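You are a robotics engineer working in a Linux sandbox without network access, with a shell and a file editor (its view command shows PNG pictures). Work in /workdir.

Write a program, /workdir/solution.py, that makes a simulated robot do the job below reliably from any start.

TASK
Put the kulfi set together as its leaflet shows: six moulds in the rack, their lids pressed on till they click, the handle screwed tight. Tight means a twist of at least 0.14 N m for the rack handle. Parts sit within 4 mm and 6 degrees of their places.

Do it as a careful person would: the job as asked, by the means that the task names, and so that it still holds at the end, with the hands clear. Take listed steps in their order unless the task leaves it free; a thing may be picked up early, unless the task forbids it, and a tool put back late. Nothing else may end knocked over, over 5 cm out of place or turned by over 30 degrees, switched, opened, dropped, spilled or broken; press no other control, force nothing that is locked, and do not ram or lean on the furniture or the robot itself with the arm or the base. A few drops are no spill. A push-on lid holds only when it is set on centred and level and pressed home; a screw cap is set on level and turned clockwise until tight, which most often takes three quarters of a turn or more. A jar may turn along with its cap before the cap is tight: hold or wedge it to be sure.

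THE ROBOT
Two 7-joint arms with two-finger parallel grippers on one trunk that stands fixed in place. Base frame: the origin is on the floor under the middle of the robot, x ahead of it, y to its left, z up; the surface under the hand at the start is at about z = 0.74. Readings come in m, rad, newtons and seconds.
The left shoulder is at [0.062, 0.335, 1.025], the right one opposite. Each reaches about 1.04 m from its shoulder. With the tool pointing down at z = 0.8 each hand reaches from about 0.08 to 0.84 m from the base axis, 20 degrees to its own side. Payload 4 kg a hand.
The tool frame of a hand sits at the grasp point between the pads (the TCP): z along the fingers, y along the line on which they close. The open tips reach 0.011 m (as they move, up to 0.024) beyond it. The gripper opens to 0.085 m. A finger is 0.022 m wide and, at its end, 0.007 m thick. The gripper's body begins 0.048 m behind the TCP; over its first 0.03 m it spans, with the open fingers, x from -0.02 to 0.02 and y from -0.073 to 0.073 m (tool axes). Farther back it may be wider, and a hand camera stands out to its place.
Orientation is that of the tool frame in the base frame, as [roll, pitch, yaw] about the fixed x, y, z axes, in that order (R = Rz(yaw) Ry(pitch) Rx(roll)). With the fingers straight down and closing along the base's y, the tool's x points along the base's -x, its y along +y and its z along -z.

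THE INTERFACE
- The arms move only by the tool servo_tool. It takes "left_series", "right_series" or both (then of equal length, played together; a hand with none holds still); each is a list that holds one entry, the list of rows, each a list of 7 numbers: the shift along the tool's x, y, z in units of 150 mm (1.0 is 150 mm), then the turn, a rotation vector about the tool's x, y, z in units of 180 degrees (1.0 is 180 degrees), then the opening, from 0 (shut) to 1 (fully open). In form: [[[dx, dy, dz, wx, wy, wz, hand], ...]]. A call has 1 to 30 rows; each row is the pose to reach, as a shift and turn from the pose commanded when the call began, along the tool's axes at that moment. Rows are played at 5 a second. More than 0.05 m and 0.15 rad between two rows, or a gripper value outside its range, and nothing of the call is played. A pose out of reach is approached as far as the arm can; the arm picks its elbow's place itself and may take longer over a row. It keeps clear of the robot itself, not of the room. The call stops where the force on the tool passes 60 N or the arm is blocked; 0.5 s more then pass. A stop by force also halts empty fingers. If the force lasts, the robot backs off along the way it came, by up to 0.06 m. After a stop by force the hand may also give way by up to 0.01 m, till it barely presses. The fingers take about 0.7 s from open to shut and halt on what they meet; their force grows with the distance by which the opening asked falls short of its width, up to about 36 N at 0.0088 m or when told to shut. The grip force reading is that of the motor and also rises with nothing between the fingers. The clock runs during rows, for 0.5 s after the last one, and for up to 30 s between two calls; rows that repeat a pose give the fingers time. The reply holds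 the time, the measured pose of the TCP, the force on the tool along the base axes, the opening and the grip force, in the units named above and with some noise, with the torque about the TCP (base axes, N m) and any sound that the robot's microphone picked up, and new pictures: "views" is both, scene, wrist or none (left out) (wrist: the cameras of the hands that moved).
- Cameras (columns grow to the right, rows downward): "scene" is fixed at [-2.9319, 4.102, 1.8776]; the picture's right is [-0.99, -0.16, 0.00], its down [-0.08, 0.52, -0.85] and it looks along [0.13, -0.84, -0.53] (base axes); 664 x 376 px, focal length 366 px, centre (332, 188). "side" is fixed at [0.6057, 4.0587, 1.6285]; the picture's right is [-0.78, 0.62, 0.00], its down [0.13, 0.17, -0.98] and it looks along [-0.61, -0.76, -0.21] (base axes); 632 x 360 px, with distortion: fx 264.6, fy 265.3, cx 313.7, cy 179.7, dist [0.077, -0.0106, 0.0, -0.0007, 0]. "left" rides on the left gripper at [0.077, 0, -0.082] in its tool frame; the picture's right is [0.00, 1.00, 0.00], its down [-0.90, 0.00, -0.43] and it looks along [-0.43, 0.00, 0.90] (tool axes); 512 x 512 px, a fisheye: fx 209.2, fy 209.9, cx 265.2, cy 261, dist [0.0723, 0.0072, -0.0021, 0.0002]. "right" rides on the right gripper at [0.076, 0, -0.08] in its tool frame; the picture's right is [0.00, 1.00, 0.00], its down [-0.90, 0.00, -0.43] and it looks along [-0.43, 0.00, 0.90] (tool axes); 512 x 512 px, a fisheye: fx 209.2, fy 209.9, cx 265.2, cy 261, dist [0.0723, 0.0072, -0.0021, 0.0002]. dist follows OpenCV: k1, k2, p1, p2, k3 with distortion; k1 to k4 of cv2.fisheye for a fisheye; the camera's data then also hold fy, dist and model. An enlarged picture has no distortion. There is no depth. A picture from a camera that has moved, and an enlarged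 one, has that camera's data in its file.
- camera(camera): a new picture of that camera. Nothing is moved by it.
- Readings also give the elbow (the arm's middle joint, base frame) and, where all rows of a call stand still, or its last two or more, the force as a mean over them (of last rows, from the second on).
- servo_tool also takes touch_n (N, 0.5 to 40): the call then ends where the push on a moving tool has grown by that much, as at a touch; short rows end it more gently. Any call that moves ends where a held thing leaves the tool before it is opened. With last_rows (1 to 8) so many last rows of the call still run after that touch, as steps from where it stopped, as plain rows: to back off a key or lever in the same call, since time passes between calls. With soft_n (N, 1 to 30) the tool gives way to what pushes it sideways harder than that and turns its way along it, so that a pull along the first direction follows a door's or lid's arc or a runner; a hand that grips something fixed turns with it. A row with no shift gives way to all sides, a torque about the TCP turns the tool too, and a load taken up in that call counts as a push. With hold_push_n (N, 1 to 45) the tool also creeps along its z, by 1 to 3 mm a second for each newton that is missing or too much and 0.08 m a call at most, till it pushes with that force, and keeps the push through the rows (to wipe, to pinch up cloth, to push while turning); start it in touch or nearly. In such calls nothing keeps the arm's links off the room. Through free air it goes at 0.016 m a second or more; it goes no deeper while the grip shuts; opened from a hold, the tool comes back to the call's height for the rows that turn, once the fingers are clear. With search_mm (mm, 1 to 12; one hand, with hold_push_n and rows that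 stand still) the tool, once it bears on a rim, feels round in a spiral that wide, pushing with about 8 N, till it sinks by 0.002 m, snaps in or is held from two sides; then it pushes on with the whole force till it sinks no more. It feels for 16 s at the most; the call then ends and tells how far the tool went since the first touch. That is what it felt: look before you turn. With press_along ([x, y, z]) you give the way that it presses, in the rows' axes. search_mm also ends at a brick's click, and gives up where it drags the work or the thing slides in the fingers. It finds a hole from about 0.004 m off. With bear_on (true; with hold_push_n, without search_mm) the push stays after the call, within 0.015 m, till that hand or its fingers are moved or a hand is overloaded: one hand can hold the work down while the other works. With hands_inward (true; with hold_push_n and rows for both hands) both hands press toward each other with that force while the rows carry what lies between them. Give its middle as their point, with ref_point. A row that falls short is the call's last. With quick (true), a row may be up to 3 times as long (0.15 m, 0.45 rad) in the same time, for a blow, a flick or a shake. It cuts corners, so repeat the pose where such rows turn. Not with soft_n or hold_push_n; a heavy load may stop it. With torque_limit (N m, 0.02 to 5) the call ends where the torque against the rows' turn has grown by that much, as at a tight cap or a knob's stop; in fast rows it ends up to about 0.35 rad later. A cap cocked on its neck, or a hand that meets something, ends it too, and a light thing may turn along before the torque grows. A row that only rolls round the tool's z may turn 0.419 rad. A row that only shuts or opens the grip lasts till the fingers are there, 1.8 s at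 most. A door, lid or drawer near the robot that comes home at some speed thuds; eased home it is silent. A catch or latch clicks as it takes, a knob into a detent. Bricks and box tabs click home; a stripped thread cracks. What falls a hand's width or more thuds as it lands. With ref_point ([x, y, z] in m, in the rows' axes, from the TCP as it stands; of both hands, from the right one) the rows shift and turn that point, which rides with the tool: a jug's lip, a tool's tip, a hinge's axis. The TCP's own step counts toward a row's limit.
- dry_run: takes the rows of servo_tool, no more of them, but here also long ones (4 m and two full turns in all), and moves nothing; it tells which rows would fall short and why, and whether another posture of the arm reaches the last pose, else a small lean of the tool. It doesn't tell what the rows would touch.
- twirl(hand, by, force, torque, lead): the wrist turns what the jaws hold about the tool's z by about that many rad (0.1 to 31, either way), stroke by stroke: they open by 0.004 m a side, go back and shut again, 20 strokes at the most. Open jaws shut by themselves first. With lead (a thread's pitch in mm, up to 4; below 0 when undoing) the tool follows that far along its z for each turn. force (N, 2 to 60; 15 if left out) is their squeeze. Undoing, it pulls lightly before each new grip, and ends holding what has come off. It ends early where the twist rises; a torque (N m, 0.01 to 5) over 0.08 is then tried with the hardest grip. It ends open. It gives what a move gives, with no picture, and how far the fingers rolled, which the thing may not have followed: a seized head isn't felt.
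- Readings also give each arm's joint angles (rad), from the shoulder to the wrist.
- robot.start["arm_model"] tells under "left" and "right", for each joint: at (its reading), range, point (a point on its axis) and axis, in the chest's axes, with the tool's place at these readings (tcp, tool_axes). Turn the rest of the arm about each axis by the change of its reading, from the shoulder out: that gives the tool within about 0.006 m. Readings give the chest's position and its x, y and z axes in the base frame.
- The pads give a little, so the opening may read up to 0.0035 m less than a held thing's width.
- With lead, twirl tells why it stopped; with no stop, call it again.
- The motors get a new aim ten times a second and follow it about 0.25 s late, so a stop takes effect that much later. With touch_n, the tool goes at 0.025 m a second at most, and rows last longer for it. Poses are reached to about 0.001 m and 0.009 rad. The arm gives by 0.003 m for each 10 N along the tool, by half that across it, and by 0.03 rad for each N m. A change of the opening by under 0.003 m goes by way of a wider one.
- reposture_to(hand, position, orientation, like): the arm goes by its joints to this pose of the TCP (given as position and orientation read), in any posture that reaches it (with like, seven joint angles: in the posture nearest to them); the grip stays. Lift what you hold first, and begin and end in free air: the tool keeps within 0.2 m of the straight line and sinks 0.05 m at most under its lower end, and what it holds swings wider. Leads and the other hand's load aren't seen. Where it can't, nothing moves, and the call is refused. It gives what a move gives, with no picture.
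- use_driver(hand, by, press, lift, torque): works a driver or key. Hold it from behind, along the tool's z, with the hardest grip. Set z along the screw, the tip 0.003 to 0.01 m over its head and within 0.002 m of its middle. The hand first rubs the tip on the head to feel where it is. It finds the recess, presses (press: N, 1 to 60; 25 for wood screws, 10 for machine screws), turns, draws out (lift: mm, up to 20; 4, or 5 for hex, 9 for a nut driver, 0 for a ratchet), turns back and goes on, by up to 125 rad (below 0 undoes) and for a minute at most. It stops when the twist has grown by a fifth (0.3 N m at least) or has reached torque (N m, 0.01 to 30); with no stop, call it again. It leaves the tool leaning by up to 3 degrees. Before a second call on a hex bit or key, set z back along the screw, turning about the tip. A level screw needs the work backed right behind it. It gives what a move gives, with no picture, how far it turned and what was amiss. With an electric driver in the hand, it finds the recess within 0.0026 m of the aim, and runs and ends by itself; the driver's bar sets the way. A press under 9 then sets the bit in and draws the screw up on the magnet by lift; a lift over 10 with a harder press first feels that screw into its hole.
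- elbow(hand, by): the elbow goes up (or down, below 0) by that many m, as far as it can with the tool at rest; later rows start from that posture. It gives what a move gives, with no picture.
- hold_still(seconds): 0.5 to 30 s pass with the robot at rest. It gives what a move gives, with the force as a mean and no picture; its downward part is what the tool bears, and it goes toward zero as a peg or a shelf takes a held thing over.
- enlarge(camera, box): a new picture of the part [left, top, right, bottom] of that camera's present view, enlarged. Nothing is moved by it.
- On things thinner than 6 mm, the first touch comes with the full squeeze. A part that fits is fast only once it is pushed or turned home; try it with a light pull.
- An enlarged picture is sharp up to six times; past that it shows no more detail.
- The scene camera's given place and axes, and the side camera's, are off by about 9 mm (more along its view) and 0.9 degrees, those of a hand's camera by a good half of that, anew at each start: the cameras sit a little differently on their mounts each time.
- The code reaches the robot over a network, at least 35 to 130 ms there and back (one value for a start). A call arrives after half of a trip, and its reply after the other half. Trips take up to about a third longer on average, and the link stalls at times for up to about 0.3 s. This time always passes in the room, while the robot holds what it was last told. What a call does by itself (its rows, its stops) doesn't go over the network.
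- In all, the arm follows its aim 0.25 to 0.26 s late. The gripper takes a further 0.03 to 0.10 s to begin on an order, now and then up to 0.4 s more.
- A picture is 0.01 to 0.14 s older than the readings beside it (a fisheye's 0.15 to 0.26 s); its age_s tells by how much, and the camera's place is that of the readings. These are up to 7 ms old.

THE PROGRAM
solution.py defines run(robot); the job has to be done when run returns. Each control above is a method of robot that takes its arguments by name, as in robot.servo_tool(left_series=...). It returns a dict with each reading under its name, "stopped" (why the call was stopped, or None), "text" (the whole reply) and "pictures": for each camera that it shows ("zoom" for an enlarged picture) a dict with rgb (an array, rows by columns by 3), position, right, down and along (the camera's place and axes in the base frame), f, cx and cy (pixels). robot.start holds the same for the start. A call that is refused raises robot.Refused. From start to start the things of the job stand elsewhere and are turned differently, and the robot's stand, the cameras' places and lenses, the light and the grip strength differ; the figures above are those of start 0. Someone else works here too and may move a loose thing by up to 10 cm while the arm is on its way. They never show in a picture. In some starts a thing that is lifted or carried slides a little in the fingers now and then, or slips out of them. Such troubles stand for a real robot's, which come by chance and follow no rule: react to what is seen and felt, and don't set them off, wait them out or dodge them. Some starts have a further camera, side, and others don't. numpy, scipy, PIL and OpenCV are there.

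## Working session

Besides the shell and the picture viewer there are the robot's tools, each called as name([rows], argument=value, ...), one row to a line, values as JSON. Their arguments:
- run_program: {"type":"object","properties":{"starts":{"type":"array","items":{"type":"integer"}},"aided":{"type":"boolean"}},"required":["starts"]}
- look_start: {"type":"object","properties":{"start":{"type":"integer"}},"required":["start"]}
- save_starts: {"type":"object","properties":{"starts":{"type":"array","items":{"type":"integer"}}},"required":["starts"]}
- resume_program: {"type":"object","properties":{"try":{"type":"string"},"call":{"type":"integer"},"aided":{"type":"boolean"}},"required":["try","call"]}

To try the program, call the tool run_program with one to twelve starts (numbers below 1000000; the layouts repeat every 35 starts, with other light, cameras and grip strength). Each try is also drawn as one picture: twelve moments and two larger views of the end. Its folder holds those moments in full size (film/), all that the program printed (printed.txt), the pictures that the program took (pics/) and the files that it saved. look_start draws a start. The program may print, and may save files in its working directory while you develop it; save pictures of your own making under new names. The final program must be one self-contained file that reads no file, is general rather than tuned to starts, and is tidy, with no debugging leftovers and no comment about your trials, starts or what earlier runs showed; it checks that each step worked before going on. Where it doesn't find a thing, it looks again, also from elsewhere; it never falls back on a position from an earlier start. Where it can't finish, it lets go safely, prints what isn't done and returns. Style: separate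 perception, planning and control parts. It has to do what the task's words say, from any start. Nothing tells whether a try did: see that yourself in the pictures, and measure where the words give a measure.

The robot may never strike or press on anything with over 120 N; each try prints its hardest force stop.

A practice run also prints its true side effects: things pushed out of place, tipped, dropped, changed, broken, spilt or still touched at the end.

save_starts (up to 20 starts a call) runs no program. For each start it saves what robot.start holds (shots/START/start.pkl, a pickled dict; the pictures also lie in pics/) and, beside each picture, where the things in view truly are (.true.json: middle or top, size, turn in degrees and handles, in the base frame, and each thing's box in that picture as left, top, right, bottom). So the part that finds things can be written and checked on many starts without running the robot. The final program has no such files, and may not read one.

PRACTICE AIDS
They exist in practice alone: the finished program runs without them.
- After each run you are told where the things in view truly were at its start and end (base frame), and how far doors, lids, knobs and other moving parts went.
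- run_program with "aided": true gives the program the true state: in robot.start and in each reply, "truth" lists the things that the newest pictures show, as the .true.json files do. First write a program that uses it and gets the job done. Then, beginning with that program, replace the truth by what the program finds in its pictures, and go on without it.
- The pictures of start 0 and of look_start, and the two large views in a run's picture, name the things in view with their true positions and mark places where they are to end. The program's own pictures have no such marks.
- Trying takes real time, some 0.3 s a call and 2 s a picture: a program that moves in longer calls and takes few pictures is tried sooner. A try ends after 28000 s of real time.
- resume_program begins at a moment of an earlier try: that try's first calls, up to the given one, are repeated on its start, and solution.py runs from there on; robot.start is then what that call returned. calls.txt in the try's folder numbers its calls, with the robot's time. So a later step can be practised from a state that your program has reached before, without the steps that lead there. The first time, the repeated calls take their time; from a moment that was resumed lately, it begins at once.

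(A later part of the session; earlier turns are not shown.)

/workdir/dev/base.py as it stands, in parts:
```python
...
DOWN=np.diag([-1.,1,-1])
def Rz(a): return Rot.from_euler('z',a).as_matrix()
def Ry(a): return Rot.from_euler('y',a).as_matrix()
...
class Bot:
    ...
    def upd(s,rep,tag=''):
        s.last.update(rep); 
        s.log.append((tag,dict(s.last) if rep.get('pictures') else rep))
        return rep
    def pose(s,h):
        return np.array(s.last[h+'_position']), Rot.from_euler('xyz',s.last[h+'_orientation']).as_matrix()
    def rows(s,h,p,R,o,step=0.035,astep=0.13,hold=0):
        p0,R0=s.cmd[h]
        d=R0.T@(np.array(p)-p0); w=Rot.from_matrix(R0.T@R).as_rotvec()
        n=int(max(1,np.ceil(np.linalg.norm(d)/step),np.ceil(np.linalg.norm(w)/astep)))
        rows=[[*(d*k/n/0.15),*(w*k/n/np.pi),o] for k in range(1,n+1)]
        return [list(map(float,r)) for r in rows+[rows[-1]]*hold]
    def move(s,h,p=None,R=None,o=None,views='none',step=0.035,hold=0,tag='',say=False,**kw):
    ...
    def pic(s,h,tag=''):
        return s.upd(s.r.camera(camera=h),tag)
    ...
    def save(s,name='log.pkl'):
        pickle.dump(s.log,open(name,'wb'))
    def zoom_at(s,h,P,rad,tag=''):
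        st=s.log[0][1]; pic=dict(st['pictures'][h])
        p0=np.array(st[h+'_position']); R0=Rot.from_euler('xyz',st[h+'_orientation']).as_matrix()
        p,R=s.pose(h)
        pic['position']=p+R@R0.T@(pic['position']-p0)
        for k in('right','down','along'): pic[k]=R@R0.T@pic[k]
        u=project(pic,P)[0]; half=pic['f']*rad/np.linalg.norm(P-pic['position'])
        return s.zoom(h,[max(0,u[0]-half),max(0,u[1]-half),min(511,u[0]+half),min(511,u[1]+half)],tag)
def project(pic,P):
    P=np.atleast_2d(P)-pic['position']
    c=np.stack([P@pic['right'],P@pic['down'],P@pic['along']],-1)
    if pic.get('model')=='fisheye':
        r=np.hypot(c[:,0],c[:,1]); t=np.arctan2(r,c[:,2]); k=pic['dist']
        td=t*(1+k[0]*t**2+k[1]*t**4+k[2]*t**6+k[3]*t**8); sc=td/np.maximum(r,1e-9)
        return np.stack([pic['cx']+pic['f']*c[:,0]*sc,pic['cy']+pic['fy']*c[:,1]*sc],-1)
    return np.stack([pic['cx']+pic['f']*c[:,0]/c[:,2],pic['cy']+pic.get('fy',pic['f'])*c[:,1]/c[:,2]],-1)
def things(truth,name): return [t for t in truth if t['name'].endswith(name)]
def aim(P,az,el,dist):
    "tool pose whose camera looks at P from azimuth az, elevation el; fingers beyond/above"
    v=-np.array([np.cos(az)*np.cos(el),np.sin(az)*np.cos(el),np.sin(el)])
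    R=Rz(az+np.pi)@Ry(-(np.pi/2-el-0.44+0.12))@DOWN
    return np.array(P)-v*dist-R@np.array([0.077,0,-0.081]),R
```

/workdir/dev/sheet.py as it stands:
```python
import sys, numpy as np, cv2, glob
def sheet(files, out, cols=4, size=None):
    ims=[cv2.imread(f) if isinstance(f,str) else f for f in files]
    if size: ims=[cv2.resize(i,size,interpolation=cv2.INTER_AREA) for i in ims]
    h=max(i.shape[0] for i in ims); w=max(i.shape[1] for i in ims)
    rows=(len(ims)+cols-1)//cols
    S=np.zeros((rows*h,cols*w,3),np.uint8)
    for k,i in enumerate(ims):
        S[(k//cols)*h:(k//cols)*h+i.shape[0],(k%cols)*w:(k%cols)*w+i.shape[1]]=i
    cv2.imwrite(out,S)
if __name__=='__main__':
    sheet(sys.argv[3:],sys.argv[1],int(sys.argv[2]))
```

```bash
cd /workdir; python3 - <<'E'
import pickle,glob,numpy as np,sys
sys.path.insert(0,'dev')
from sheet import sheet
for s in range(20):
    st=pickle.load(open(f'shots/{s}/start.pkl','rb'))
    print(s,np.round(st['left_joint angles'],2),np.round(st['right_joint angles'],2),st['right_elbow'])
L=pickle.load(open('runs/005_start2/log.pkl','rb'))
for tag,r in L[22:]:
    if 'right_elbow' in r and tag in('','cal'): print(tag,r['right_position'],r['right_elbow'],r['right_joint angles'],r['stopped'] and 'STOP')
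print([r['text'] for t,r in L if t=='cal'][3][:600])
ims=[r['pictures']['zoom']['rgb'][...,::-1] for t,r in L if t in('rackside','stud','cup','handle','mould')]
ims=[r['pictures']['zoom']['rgb'][...,::-1] for t,r in L if t=='rack'][:2]+ims
sheet(ims[:6],'dev/a.png',3)
E
```

```text
0 [ 0.33  0.43 -0.38  1.39  0.16  1.35  2.43] [ 0.5   0.38  0.98  1.53 -0.32  1.4  -2.64] [0.2069, -0.2566, 1.4136]
1 [ 0.44  0.39 -0.46  1.57  0.18  1.23  2.21] [ 0.46  0.71  1.17  1.35 -0.65  1.49 -2.48] [0.3121, -0.2145, 1.3388]
2 [-0.04  0.55 -0.68  1.33  0.34  1.38  2.51] [-0.52  0.38 -1.26  1.49  0.36  1.53  2.41] [0.1823, -0.4127, 1.417]
3 [ 0.26  0.35 -0.39  1.31  0.13  1.51  2.51] [-0.72  0.35 -1.04  1.61  0.3   1.36  2.79] [0.1576, -0.4248, 1.4241]
4 [ 0.35  0.48 -0.39  1.42  0.18  1.29  2.39] [ 0.49  0.44  0.9   1.59 -0.36  1.28 -2.68] [0.2293, -0.2502, 1.4019]
5 [ 0.32  0.62 -0.4   0.89  0.23  1.67  2.51] [ 0.2   0.27  0.66  1.78 -0.18  1.15 -2.62] [0.1772, -0.3181, 1.4292]
6 [ 0.78  0.34  0.02  1.57 -0.    1.23  2.38] [-0.65  0.38 -1.06  1.52  0.34  1.44  2.71] [0.1759, -0.4271, 1.4165]
7 [ 0.07  0.59 -0.61  1.27  0.33  1.39  2.48] [-0.49  0.28 -0.74  1.55  0.19  1.38  2.88] [0.1537, -0.3924, 1.4314]
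8 [ 0.32  0.39 -0.36  1.29  0.13  1.49  2.47] [ 0.49  0.37  0.94  1.48 -0.3   1.44 -2.68] [0.2031, -0.2661, 1.4146]
9 [ 0.52  0.68 -0.13  0.74  0.08  1.72  2.53] [ 0.42  0.39  0.93  1.62 -0.32  1.3  -2.58] [0.2121, -0.2713, 1.4138]
10 [ 0.24  0.62 -0.47  1.1   0.27  1.48  2.48] [-0.49  0.3  -0.78  1.52  0.21  1.41  2.84] [0.1647, -0.3934, 1.4278]
11 [ 0.2   0.63 -0.59  1.05  0.34  1.54  2.44] [-0.6   0.37 -0.95  1.62  0.31  1.31  2.74] [0.1752, -0.4201, 1.4174]
12 [ 0.56  0.74 -0.15  0.73  0.1   1.68  2.48] [ 0.65  0.41  1.41  1.48 -0.4   1.58 -2.4 ] [0.2057, -0.2354, 1.4077]
13 [ 0.3   0.4  -0.38  1.38  0.15  1.39  2.45] [ 0.47  0.7   1.18  1.38 -0.64  1.48 -2.46] [0.3133, -0.2124, 1.3421]
14 [ 0.24  0.63 -0.48  1.17  0.28  1.4   2.46] [ 0.7   0.38  1.13  1.66 -0.35  1.32 -2.66] [0.1891, -0.2296, 1.4122]
15 [-0.02  0.58 -0.68  1.37  0.36  1.32  2.47] [ 0.59  0.53  0.98  1.44 -0.44  1.4  -2.74] [0.2435, -0.2153, 1.3807]
16 [ 0.43  0.67 -0.31  0.87  0.19  1.62  2.48] [ 0.41  0.45  0.96  1.56 -0.38  1.33 -2.54] [0.2371, -0.2609, 1.3995]
17 [ 0.04  0.36 -0.63  1.48  0.21  1.37  2.46] [ 0.52  0.46  0.95  1.57 -0.38  1.31 -2.66] [0.2311, -0.24, 1.4012]
18 [ 0.26  0.37 -0.43  1.26  0.15  1.54  2.48] [ 0.59  0.52  1.14  1.51 -0.47  1.41 -2.57] [0.2394, -0.2212, 1.3916]
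19 [ 0.14  0.58 -0.52  1.25  0.28  1.38  2.5 ] [-0.47  0.5  -0.85  1.53  0.38  1.29  2.71] [0.2319, -0.4275, 1.3943]
cal [0.5339, -0.1271, 0.9244] [0.4297, -0.4228, 1.2045] [-0.218, 1.15, -1.595, 1.421, 1.157, 1.648, 1.918] None
 [0.4194, -0.1275, 0.983] [0.3184, -0.3719, 1.3544] [-0.117, 0.682, -1.611, 2.327, 1.538, 1.477, 0.892] None
 [0.4193, -0.1275, 0.8833] [0.3862, -0.2911, 1.2905] [0.141, 0.908, -1.286, 2.464, 1.796, 1.559, 0.552] None
 [0.42, -0.1276, 1.0028] [0.3009, -0.3879, 1.365] [-0.182, 0.648, -1.676, 2.283, 1.489, 1.463, 0.976] None
 [0.7197, 0.0653, 1.0009] [0.4201, -0.2284, 1.2187] [0.304, 1.108, -1.3, 0.932, 1.653, 1.405, 1.92] None
 [0.7189, 0.0662, 0.9008] [0.4398, -0.2358, 1.1748] [0.271, 1.22, -1.244, 1.084, 1.751, 1.302, 1.749] None
 [0.7194, 0.0648, 1.001] [0.4203, -0.2281, 1.2194] [0.302, 1.108, -1.304, 0.932, 1.651, 1.405, 1.923] None
 [0.6113, -0.1576, 0.9182] [0.4161, -0.4495, 1.2178] [-0.29, 1.112, -1.508, 1.473, 1.332, 1.463, 1.974] STOP
 [0.6043, -0.155, 0.916] [0.4161, -0.4495, 1.2178] [-0.29, 1.112, -1.508, 1.478, 1.312, 1.463, 1.998] STOP
 [0.5911, -0.1408, 0.9128] [0.419, -0.4366, 1.2185] [-0.258, 1.108, -1.496, 1.473, 1.279, 1.47, 2.009] STOP
t: 12.4
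left_position: [0.4006, 0.3504, 1.0506]
left_orientation: [-3.141, 0.0, -3.142]
left_wrist_force: [0.3, 0.0, -0.2]
left_wrist_torque: [0.02, -0.01, 0.02]
left_grip_width: 0.0852
left_grip_force: 0.1
left_joint angles: [-0.815, 0.164, -0.869, 1.728, 0.129, 1.309, 3.061]
left_elbow: [0.1, 0.3801, 1.4404]
right_position: [0.5325, -0.1203, 0.9912]
right_orientation: [-3.092, 0.073, -1.871]
right_wrist_force: [-0.1, 0.5, 0.0]
right_wrist_torque: [-0.01, -0.02, 0.0]
right_grip_width: 0.0855
right_grip_force: 0.0
right_joint angles: [-0.131, 1.328, -2.093, 1.395, 1.457, 2.047, 3.063]
right_el
```

View /workdir/dev/a.png

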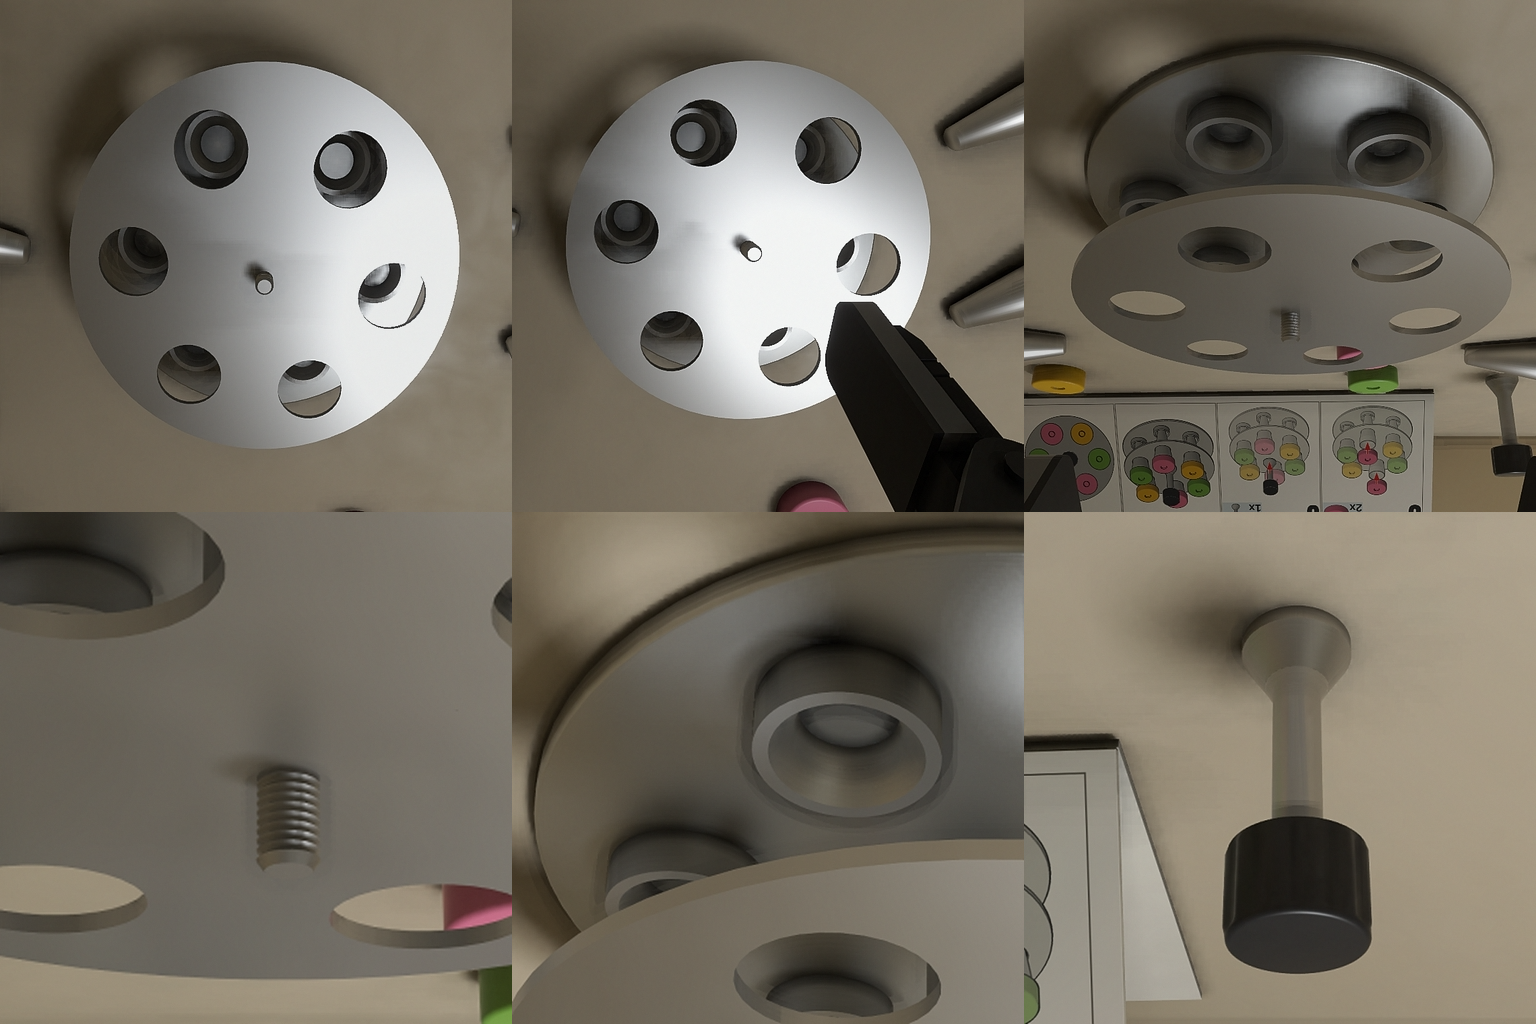

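```bash
cd /workdir; cat > dev/o1.py <<'E'
import sys; sys.path.insert(0,'dev')
from base import *
from sheet import sheet
def ortho(pic,z=0.74,x=(0.2,1.1),y=(-0.75,0.45),res=0.002):
    X,Y=np.meshgrid(np.arange(x[1],x[0],-res),np.arange(y[1],y[0],-res),indexing='ij')
    u=project(pic,np.stack([X.ravel(),Y.ravel(),np.full(X.size,z)],-1)).reshape(*X.shape,2).astype(np.float32)
    im=cv2.remap(pic['rgb'],u[...,0],u[...,1],cv2.INTER_CUBIC)[...,::-1].copy()
    for yy in np.arange(-0.7,0.41,0.1):
        c=int(round((y[1]-yy)/res)); cv2.line(im,(c,0),(c,12),(0,0,255)); cv2.putText(im,f'{yy:.1f}',(c-14,24),0,0.35,(0,0,255))
    for xx in np.arange(0.3,1.1,0.1):
        c=int(round((x[1]-xx)/res)); cv2.line(im,(0,c),(12,c),(0,0,255)); cv2.putText(im,f'{xx:.1f}',(14,c+4),0,0.35,(0,0,255))
    return im
if __name__=='__main__':
    ims=[]
    for s in (2,1,12,10,5,9):
        st=pickle.load(open(f'shots/{s}/start.pkl','rb'))
        ims.append(ortho(st['pictures']['right']))
    sheet(ims,'dev/a.png',3)
E
python3 dev/o1.py
```

```text
(no output)
```

View /workdir/dev/a.png

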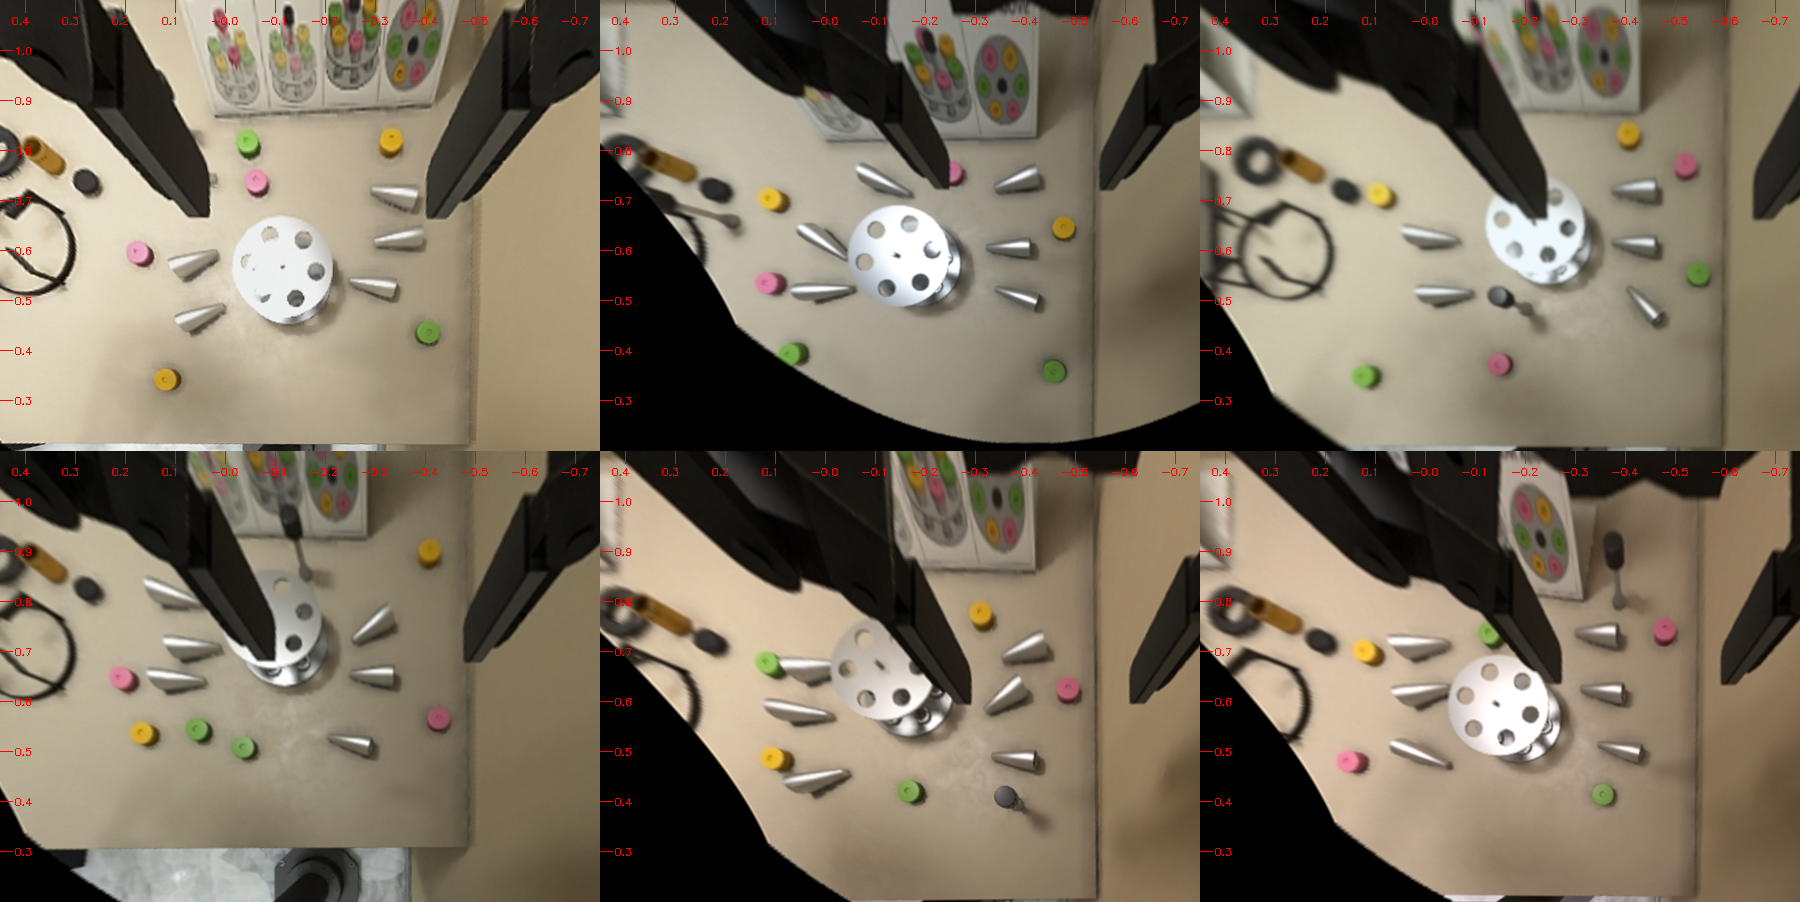

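```bash
cd /workdir; cat > dev/k1.py <<'E'
import sys; sys.path.insert(0,'dev')
from base import *
L=pickle.load(open('runs/005_start2/log.pkl','rb'))
st=L[0][1]
def fk(m,q,chest):
    R=np.eye(3); t=np.zeros(3); P=[];A=[]
    for a,p,at,qi in zip(m['axis'],m['point'],m['at'],q):
        a=np.array(a);a=a/np.linalg.norm(a);p=np.array(p)
        P.append(R@p+t+chest);A.append(R@a)
        r=Rot.from_rotvec(a*(qi-at)).as_matrix()
        t=R@(p-r@p)+t; R=R@r
    return R@np.array(m['tcp'])+t+chest, R@np.array(m['tool_axes']).T, np.array(P),np.array(A)
ch=np.array(st['chest position'])
for h in('left','right'):
    p,R,P,A=fk(st['arm_model'][h],np.zeros(7),ch); print(h,p,'\n',R,'\n',np.hstack([P,A]))
m=st['arm_model']['right']
prev=None
for tag,r in L[:]:
    if 'right_elbow' in r and tag in('','cal','start'):
        q=np.array(r['right_joint angles']); p,R,P,A=fk(m,q,ch)
        pm=np.array(r['right_position']); Rm=Rot.from_euler('xyz',r['right_orientation']).as_matrix()
        s=f"{(p-pm)*1000} {Rot.from_matrix(R@Rm.T).as_rotvec()*1000}"
        if prev is not None:
            qq=prev.copy(); p0,R0,_,_=fk(m,qq,ch); w=Rot.from_matrix(R@R0.T).as_rotvec()
            for k in range(1,101):
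                pt=p0+(p-p0)*k/100; Rt=Rot.from_rotvec(w*k/100).as_matrix()@R0
                for it in range(2):
                    pp,RR,P,A=fk(m,qq,ch); J=np.vstack([np.cross(A,pp-P).T,A.T])
                    qq=qq+np.linalg.pinv(J)@np.r_[pt-pp,Rot.from_matrix(Rt@RR.T).as_rotvec()]
            s+=f' pinv diff {(qq-q).round(2)}'
        print(s); prev=q
E
python3 dev/k1.py
```

```text
left [0.06   0.3285 2.0694] 
 [[-1.     -0.     -0.    ]
 [ 0.     -1.      0.0001]
 [-0.      0.0001  1.    ]] 
 [[ 0.06    0.3298  0.8964  0.      0.     -1.    ]
 [ 0.06    0.3352  1.0248  0.0001  1.      0.    ]
 [ 0.06    0.3416  1.2352  0.     -0.      1.    ]
 [ 0.06    0.3352  1.4456  0.0001  1.     -0.    ]
 [ 0.06    0.3288  1.6541  0.      0.      1.    ]
 [ 0.0601  0.3287  1.7599  0.      1.     -0.0001]
 [ 0.0601  0.3285  1.9273 -0.      0.0001  1.    ]]
right [ 0.0599 -0.3288  2.0695] 
 [[-1.      0.     -0.0001]
 [-0.     -1.     -0.0001]
 [-0.0001 -0.0001  1.    ]] 
 [[ 0.06   -0.3302  0.8964  0.      0.      1.    ]
 [ 0.06   -0.3356  1.0248  0.0001  1.      0.    ]
 [ 0.06   -0.3419  1.2352  0.      0.     -1.    ]
 [ 0.0599 -0.3356  1.4456 -0.      1.      0.    ]
 [ 0.0599 -0.3292  1.654  -0.      0.0001 -1.    ]
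 [ 0.0599 -0.329   1.76   -0.0001  1.      0.0001]
 [ 0.0599 -0.3288  1.9275  0.0001  0.0001 -1.    ]]
[0.1901 0.531  0.2401] [ 1.9071 -1.4632  1.2351]
[0.0901 0.431  0.3401] [ 1.9071 -1.4632  1.2351] pinv diff [ 0. -0.  0.  0. -0. -0.  0.]
[ 0.1265 -0.1013  0.1607] [ 1.2058 -0.7247  0.2031] pinv diff [-0.    0.   -0.01 -0.    0.    0.   -0.  ]
[-0.3682  0.0846  0.4033] [-0.2641  0.2907  1.8889] pinv diff [-0.    0.   -0.01 -0.    0.    0.   -0.  ]
[ 0.0219  0.1183 -0.3068] [ 0.7742 -0.1955  0.9686] pinv diff [ 0.   -0.    0.01  0.   -0.   -0.    0.  ]
[-0.1634  0.4484  0.2345] [ 1.1475 -0.797   0.254 ] pinv diff [-0.1  -0.51  0.79 -0.   -0.64 -0.63  0.31]
[-0.5526  0.7116 -0.1539] [-0.1752 -0.4913  1.9801] pinv diff [ 0.  0. -0.  0.  0.  0. -0.]
[ 0.3852 -0.376   0.1876] [ 1.8145 -1.4257 -1.3644] pinv diff [ 0.  0. -0.  0.  0.  0. -0.]
[ 0.6254 -0.7682 -0.0489] [-0.1745 -0.4337 -2.1927] pinv diff [ 0.  0. -0.  0.  0.  0. -0.]
[-0.0598 -0.404  -0.0126] [-1.4925  1.3735  0.0318] pinv diff [ 0.  0. -0.  0.  0.  0. -0.]
[ 0.4062 -0.5451  0.4813] [ 0.158  -2.028   0.0181] pinv diff [ 0.  0. -0.  0.  0.  0. -0.]
[ 0.1963 -0.2428  0.5248] [ 1.1759 -1.1188  0.4461] pinv diff [-0.   -0.01  0.01 -0.   -0.01 -0.01  0.  ]
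[-0.3711 -0.2263  0.4154] [-1.0383  0.1588  0.479 ] pinv diff [ 0.06  0.24 -0.36  0.    0.28  0.32 -0.11]
[-0.0073 -0.8368 -0.2323] [-1.4137  1.1654  0.3383] pinv diff [ 0.    0.01 -0.01  0.    0.    0.01 -0.  ]
[ 0.5803 -0.4179 -0.2535] [-0.2273 -0.4114  0.0317] pinv diff [-0.  0. -0. -0. -0.  0.  0.]
[ 0.1738 -0.2748  0.0687] [ 0.0056 -0.0504  0.0256] pinv diff [ 0.    0.01 -0.    0.    0.    0.01 -0.  ]
[ 0.4228 -1.0678 -0.214 ] [-0.7993 -1.1906 -1.9158] pinv diff [-0.    0.   -0.01 -0.    0.    0.    0.  ]
[-0.4152  0.8302  0.4358] [ 0.6055 -1.0183  2.7915] pinv diff [ 0. -0.  0.  0. -0. -0. -0.]
[ 0.3051 -0.4233  0.0249] [ 1.5377 -0.2741  0.4062] pinv diff [-0.  0. -0. -0.  0.  0.  0.]
[-0.276  -0.2403 -0.205 ] [0.4002 0.3206 1.1486] pinv diff [ 0. -0.  0.  0. -0. -0.  0.]
[-0.3997 -0.2453 -0.0725] [ 2.0836  1.6161 -0.0937] pinv diff [-0.    0.01 -0.01 -0.    0.01  0.01 -0.  ]
[-0.3217  0.1651  0.1089] [-0.6261 -0.1098  1.1017] pinv diff [-0.    0.01 -0.01 -0.    0.01  0.01 -0.  ]
```

```bash
cd /workdir; cat > dev/kin.py <<'E'
def unit(v):
    v = np.asarray(v, float)
    return v / np.maximum(np.linalg.norm(v, axis=-1, keepdims=True), 1e-12)
def wrap(a): return (a + np.pi) % (2 * np.pi) - np.pi
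class Kinematics:
    def __init__(self, model, chest):
        self.at = np.array(model["at"]); self.limits = np.array(model["range"])
        self.axes = unit(model["axis"]); self.points = np.array(model["point"]) + chest
        self.tcp = np.array(model["tcp"]) + chest
        self.tool = Rot.from_matrix(np.array(model["tool_axes"]).T).as_matrix()
        p, R, points, axes = (v[0] for v in self.forward(np.zeros((1, 7))))
        self.shoulder, self.upright = points[1], R
        self.signs = np.sign(axes.sum(axis=1))
        self.upper, self.fore = points[3, 2] - points[1, 2], points[5, 2] - points[3, 2]
        self.hand = p[2] - points[5, 2]
    def forward(self, q):
        R, t = np.tile(np.eye(3), (len(q), 1, 1)), np.zeros((len(q), 3))
        points, axes = [], []
        for j in range(7):
            points.append(R @ self.points[j] + t); axes.append(R @ self.axes[j])
            R = R @ Rot.from_rotvec(np.outer(q[:, j] - self.at[j], self.axes[j])).as_matrix()
            t = points[-1] - R @ self.points[j]
        return R @ self.tcp + t, R @ self.tool, np.stack(points, 1), np.stack(axes, 1)
    def settle(self, q, p, R, rounds=3):
        for _ in range(rounds):
            now_p, now_R, points, axes = self.forward(q)
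            J = np.concatenate([np.cross(axes, now_p[:, None] - points), axes], 2)
            miss = np.hstack([p - now_p, Rot.from_matrix(R @ now_R.transpose(0, 2, 1)).as_rotvec()])
            q = q + (J @ np.linalg.solve(J.transpose(0, 2, 1) @ J + 1e-5 * np.eye(6), miss[..., None]))[..., 0]
        return q
    def postures(self, p, R, swivels=np.linspace(-1.25, 1.25, 10)):
        line = p - self.hand * R[:, 2] - self.shoulder
        span = np.linalg.norm(line)
        if not 0.27 < span < self.upper + self.fore - 0.012: return np.zeros((0, 7))
        n = line / span
        up = unit(np.array([0, 0, 1.]) - n[2] * n)
        lift = np.arccos((self.upper ** 2 + span ** 2 - self.fore ** 2) / (2 * self.upper * span))
        out = np.outer(np.cos(swivels), up) + np.outer(np.sin(swivels), np.cross(n, up))
        upper = np.cos(lift) * n + np.sin(lift) * out
        fore = unit(line - self.upper * upper)
        hinge = unit(np.cross(upper, fore))
        bend = np.arccos((upper * fore).sum(1))
        A = np.stack([np.cross(hinge, upper), hinge, upper], 2)
        B = np.stack([np.cross(hinge, fore), hinge, fore], 2).transpose(0, 2, 1) @ R @ self.upright.T
        def zyz(M,s):
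            return np.stack([np.arctan2(s*M[:,1,2],s*M[:,0,2]), s*np.arccos(np.clip(M[:,2,2],-1,1)), np.arctan2(s*M[:,2,1],-s*M[:,2,0])],1)
        q = np.vstack([np.column_stack([zyz(A,a), bend, zyz(B,b)]) for a in (1,-1) for b in (1,-1)]) * self.signs
        return q[self.margin(q) > 0.1]
    def margin(self, q):
        return np.minimum(q - self.limits[:, 0], self.limits[:, 1] - q).min(axis=-1)
def repo(b,h,p,R,like=None,say=True,prefer=None):
    if not hasattr(b,'kin'):
        st=b.log[0][1]; b.kin={k:Kinematics(st['arm_model'][k],np.array(st['chest position'])) for k in('left','right')}
    K=b.kin[h]; p=np.array(p,float); q0=np.array(b.last[h+'_joint angles'])
    if like is None:
        Q=K.postures(p,R); el=K.forward(Q)[2][:,3]
        c=0.3*np.abs(Q-q0).max(1)+0.2*(Q[:,[0,2,4,6]]**2).sum(1)+100*np.maximum(0,-0.36-el[:,1])
        like=K.settle(Q[[c.argmin()]],p,R)[0]
    path=K.forward(q0+np.linspace(0,1,20)[:,None]*(like-q0))
    t0=b.last['t']
    rep=b.upd(b.r.reposture_to(hand=h,position=p.tolist(),orientation=Rot.from_matrix(R).as_euler('xyz').tolist(),like=like.tolist()))
    b.cmd[h]=(p,R)
    pm,Rm=b.pose(h)
    if say: print('repo',h,'dt %.1f'%(rep['t']-t0),'maxdq %.2f'%np.abs(like-q0).max(),'like',like.round(2),'dq',(np.array(rep[h+'_joint angles'])-like).round(2),'err',((pm-p)*1000).round(1),'zmin %.3f ymin %.3f'%(path[0][:,2].min(),path[2][:,3:,1].min()),rep['stopped'])
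    return rep
E
cat > dev/e1.py <<'E'
def run(robot):
    b=Bot(robot); T=robot.start['truth']
    rack=np.array(things(T,'rack')[0]['centre'])
    repo(b,'left',[0.45,0.35,1.05],Rz(np.pi)@DOWN)
    r=repo(b,'right',[0.5,-0.15,1.0],Rz(np.pi)@DOWN); print(r['text'][-500:])
    print(robot.dry_run(right_series=[b.rows('right',[0.55,-0.15,0.95],Rz(np.pi)@DOWN,1)])['text'][:600])
    top=np.array([rack[0],rack[1],0.795])
    for az,tilt,off in [(3.14,0,[-0.03,0,0.2]),(3.14,0.3,[0,0.05,0.12]),(4.7,0,[0,0,0.2]),(4.7,0.3,[0,0,0.13]),(1.5,0,[-0.03,0,0.2]),(1.5,0.3,[0.0,0,0.13]),(0.6,0,[0.03,0,0.2]),(0.6,-0.4,[0.0,0,0.16]),(3.14,-0.4,[0.0,0,0.16])]:
        repo(b,'right',top+off,Rz(az)@Ry(tilt)@DOWN)
        b.move('right',views='wrist',hold=1,tag='cal')
        b.zoom_at('right',top,0.105,'rack')
    repo(b,'right',[0.5,-0.15,1.0],Rz(np.pi)@DOWN)
    C=np.array([0.5,-0.15,1.12])
    p,R=aim(C,np.pi/2,0.0,0.4)
    repo(b,'left',p,R); b.move('left',hold=1)
    b.zoom_at('left',C,0.25,'hand')
    b.zoom_at('left',C-[0,0,0.06],0.11,'hand')
    b.move('right',R=Rz(np.pi/2)@DOWN,hold=2)
    b.zoom_at('left',C,0.25,'hand')
    b.zoom_at('left',C-[0,0,0.06],0.11,'hand')
    b.move('right',o=0.4,hold=2)
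    b.zoom_at('left',C-[0,0,0.06],0.11,'hand')
    b.move('right',o=0.,hold=2)
    b.zoom_at('left',C-[0,0,0.06],0.11,'hand')
    b.save()
E
cat dev/base.py dev/kin.py dev/e1.py > solution.py
```

```text
(no output)
```

run_program(starts=[2], aided=true)

```text
start 2: the program ran to its end; ended at 76 s after 42 calls; force stops 0; side effects: none; picture: runs/006_start2/film.png
truly, at the start (base frame, m): kulfi rack middle [0.534, -0.128, 0.773], turned -98.0 degrees; kulfi mould middle [0.463, 0.033, 0.752], turned -178.0 degrees; kulfi mould middle [0.522, -0.29, 0.752], turned -36.0 degrees; kulfi mould middle [0.566, 0.045, 0.752], turned -178.0 degrees; kulfi mould middle [0.608, -0.338, 0.752], turned -19.0 degrees; kulfi mould middle [0.72, 0.05, 0.752], turned 163.0 degrees; kulfi mould middle [0.692, -0.329, 0.752], turned -39.0 degrees; green mould lid middle [0.789, -0.054, 0.747], turned -49.0 degrees; yellow mould lid middle [0.791, -0.325, 0.747], turned -170.0 degrees; pink mould lid middle [0.581, 0.156, 0.747], turned -136.0 degrees; green mould lid middle [0.431, -0.399, 0.747], turned 178.0 degrees; yellow mould lid middle [0.339, 0.105, 0.747], turned 101.0 degrees; pink mould lid middle [0.716, -0.07, 0.747], turned 14.0 degrees; rack handle middle [0.808, 0.065, 0.783], turned -11.0 degrees; crown cover middle [0.715, 0.255, 0.747], turned -90.0 degrees; pan support middle [0.595, 0.38, 0.766], turned -90.0 degrees
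truly, at the end (base frame, m): kulfi rack middle [0.534, -0.128, 0.773], turned -98.0 degrees; kulfi mould middle [0.463, 0.033, 0.752], turned -178.0 degrees; kulfi mould middle [0.522, -0.29, 0.752], turned -36.0 degrees; kulfi mould middle [0.566, 0.045, 0.752], turned -178.0 degrees; kulfi mould middle [0.608, -0.338, 0.752], turned -19.0 degrees; kulfi mould middle [0.72, 0.05, 0.752], turned 163.0 degrees; kulfi mould middle [0.692, -0.329, 0.752], turned -39.0 degrees; green mould lid middle [0.789, -0.054, 0.747], turned -49.0 degrees; yellow mould lid middle [0.791, -0.325, 0.747], turned -170.0 degrees; pink mould lid middle [0.581, 0.156, 0.747], turned -136.0 degrees; green mould lid middle [0.431, -0.399, 0.747], turned 178.0 degrees; yellow mould lid middle [0.339, 0.105, 0.747], turned 101.0 degrees; pink mould lid middle [0.716, -0.07, 0.747], turned 14.0 degrees; rack handle middle [0.808, 0.065, 0.783], turned -11.0 degrees
0.   -0.    0.  ] err [-0.3  0.  -0.2] zmin 0.999 ymin -0.412 None
7, 0.213, 0.45, 1.621, -0.093, 1.332, 0.155]
left_elbow: [0.151, 0.3061, 1.4344]
right_position: [0.4997, -0.15, 0.9998]
right_orientation: [-3.138, 0.002, 0.003]
right_wrist_force: [0.0, -0.6, 0.0]
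right_wrist_torque: [-0.01, -0.02, 0.01]
right_grip_width: 0.0855
right_grip_force: 0.1
right_joint angles: [0.559, 0.435, 0.267, 1.461, -0.12, 1.262, -0.276]
right_elbow: [0.2108, -0.2404, 1.4047]
chest position: [-0.0, -0.0002, 1.0248]
chest axes: [[1.0, 0.0, 0.0], [0.0, 1.0, 0.0], [0.0, 0.0, 1.0]]
every row is in reach
repo right dt 1.1 maxdq 0.04 like [ 0.59  0.47  0.27  1.43 -0.12  1.27 -0.32] dq [-0.01  0.   -0.01 -0.    0.    0.   -0.  ] err [ 0.1  0.  -0. ] zmin 0.995 ymin -0.240 None
repo right dt 2.7 maxdq 0.57 like [ 0.76  0.51  0.26  1.7   0.04  0.7  -0.58] dq [ 0.01  0.    0.01 -0.   -0.01  0.01  0.  ] err [-0.2  0.  -0.4] zmin 0.915 ymin -0.229 None
repo right dt 5.3 maxdq 1.44 like [ 0.03  0.62 -0.67  1.29  0.38  1.35  0.87] dq [ 0.01 -0.01  0.03  0.01 -0.02 -0.01  0.02] err [-0.1 -0.2 -0. ] zmin 0.914 ymin -0.329 None
repo right dt 2.6 maxdq 0.55 like [ 0.07  0.56 -0.25  1.57 -0.19  0.95  1.39] dq [-0.01  0.   -0.02  0.    0.01 -0.   -0.01] err [ 0.1  0.1 -0.1] zmin 0.925 ymin -0.326 None
repo right dt 10.1 maxdq 3.14 like [ 0.88  0.53  0.74  1.44 -0.36  1.31 -1.76] dq [-0.02 -0.01 -0.04  0.    0.03 -0.01 -0.02] err [-0.2 -0.1 -0.2] zmin 0.922 ymin -0.323 None
repo right dt 1.6 maxdq 0.24 like [ 0.85  0.75  0.58  1.28 -0.12  1.33 -1.98] dq [-0.    0.   -0.   -0.01  0.    0.01 -0.01] err [ 0.3  0.  -0.1] zmin 0.925 ymin -0.175 None
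repo right dt 2.4 maxdq 0.51 like [ 0.86  0.73  0.99  1.22 -0.59  1.48 -2.5 ] dq [ 0.01  0.    0.01  0.   -0.    0.    0.  ] err [0.1 0.2 0.3] zmin 0.925 ymin -0.128 None
repo right dt 3.1 maxdq 0.73 like [ 1.    0.44  0.91  1.87 -0.77  0.75 -2.22] dq [ 0.01  0.01  0.02 -0.   -0.02  0.02  0.01] err [-0.2 -0.1  0.1] zmin 0.955 ymin -0.196 None
repo right dt 6.3 maxdq 1.81 like [ 0.26  0.87 -0.17  0.89 -0.02  1.76 -0.4 ] dq [ 0.01 -0.    0.03  0.   -0.02 -0.    0.01] err [-0.3  0.3 -0.2] zmin 0.922 ymin -0.253 None
repo right dt 2.4 maxdq 0.55 like [ 0.21  0.45 -0.28  1.44  0.13  1.26 -0.49] dq [ 0.   -0.    0.    0.   -0.01 -0.    0.  ] err [-0.3  0.3  0.2] zmin 0.955 ymin -0.298 None
repo left dt 4.1 maxdq 1.16 like [-0.05  0.43  0.3   1.63 -1.25  1.75 -1.  ] dq [-0.    0.    0.   -0.    0.    0.    0.01] err [ 0.   0.5 -0.3] zmin 1.042 ymin 0.280 None
```

```bash
cd /workdir; cat > dev/h1.py <<'E'
import sys; sys.path.insert(0,'dev')
from base import *
from sheet import sheet
L=pickle.load(open('runs/006_start2/log.pkl','rb'))
ims=[]
for t,r in L:
    if t!='hand': continue
    pic=r['pictures']['zoom']; p=np.array(r['right_position']); R=Rot.from_euler('xyz',r['right_orientation']).as_matrix()
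    k=len(ims); big=k in(0,2); S=0.001 if big else 0.0005
    u,v=np.meshgrid(np.arange(-256,256)*S,np.arange(-460,52)*S if big else np.arange(-400,112)*S)
    ax=R[:,0] if k<2 else R[:,1]
    uv=project(pic,p+u.reshape(-1,1)*ax+v.reshape(-1,1)*R[:,2]).reshape(512,512,2).astype(np.float32)
    im=cv2.remap((255*(pic['rgb']/255.)**0.6).astype(np.uint8),uv[...,0],uv[...,1],cv2.INTER_LINEAR)[...,::-1].copy()
    st=0.05 if big else 0.02
    for g in np.arange(-0.5,0.3,st):
        c=int(round((g-u[0,0])/S)); cv2.line(im,(c,0),(c,511),(0,255,255) if abs(g)<1e-6 else (120,0,0)); cv2.putText(im,f'{g*1000:.0f}',(c+1,10),0,0.35,(0,0,255))
        c=int(round((g-v[0,0])/S)); cv2.line(im,(0,c),(511,c),(0,255,255) if abs(g)<1e-6 else (120,0,0)); cv2.putText(im,f'{g*1000:.0f}',(0,c-1),0,0.35,(0,0,255))
    ims.append(im)
sheet(ims,'dev/a.png',3)
E
python3 dev/h1.py
```

```text
(no output)
```

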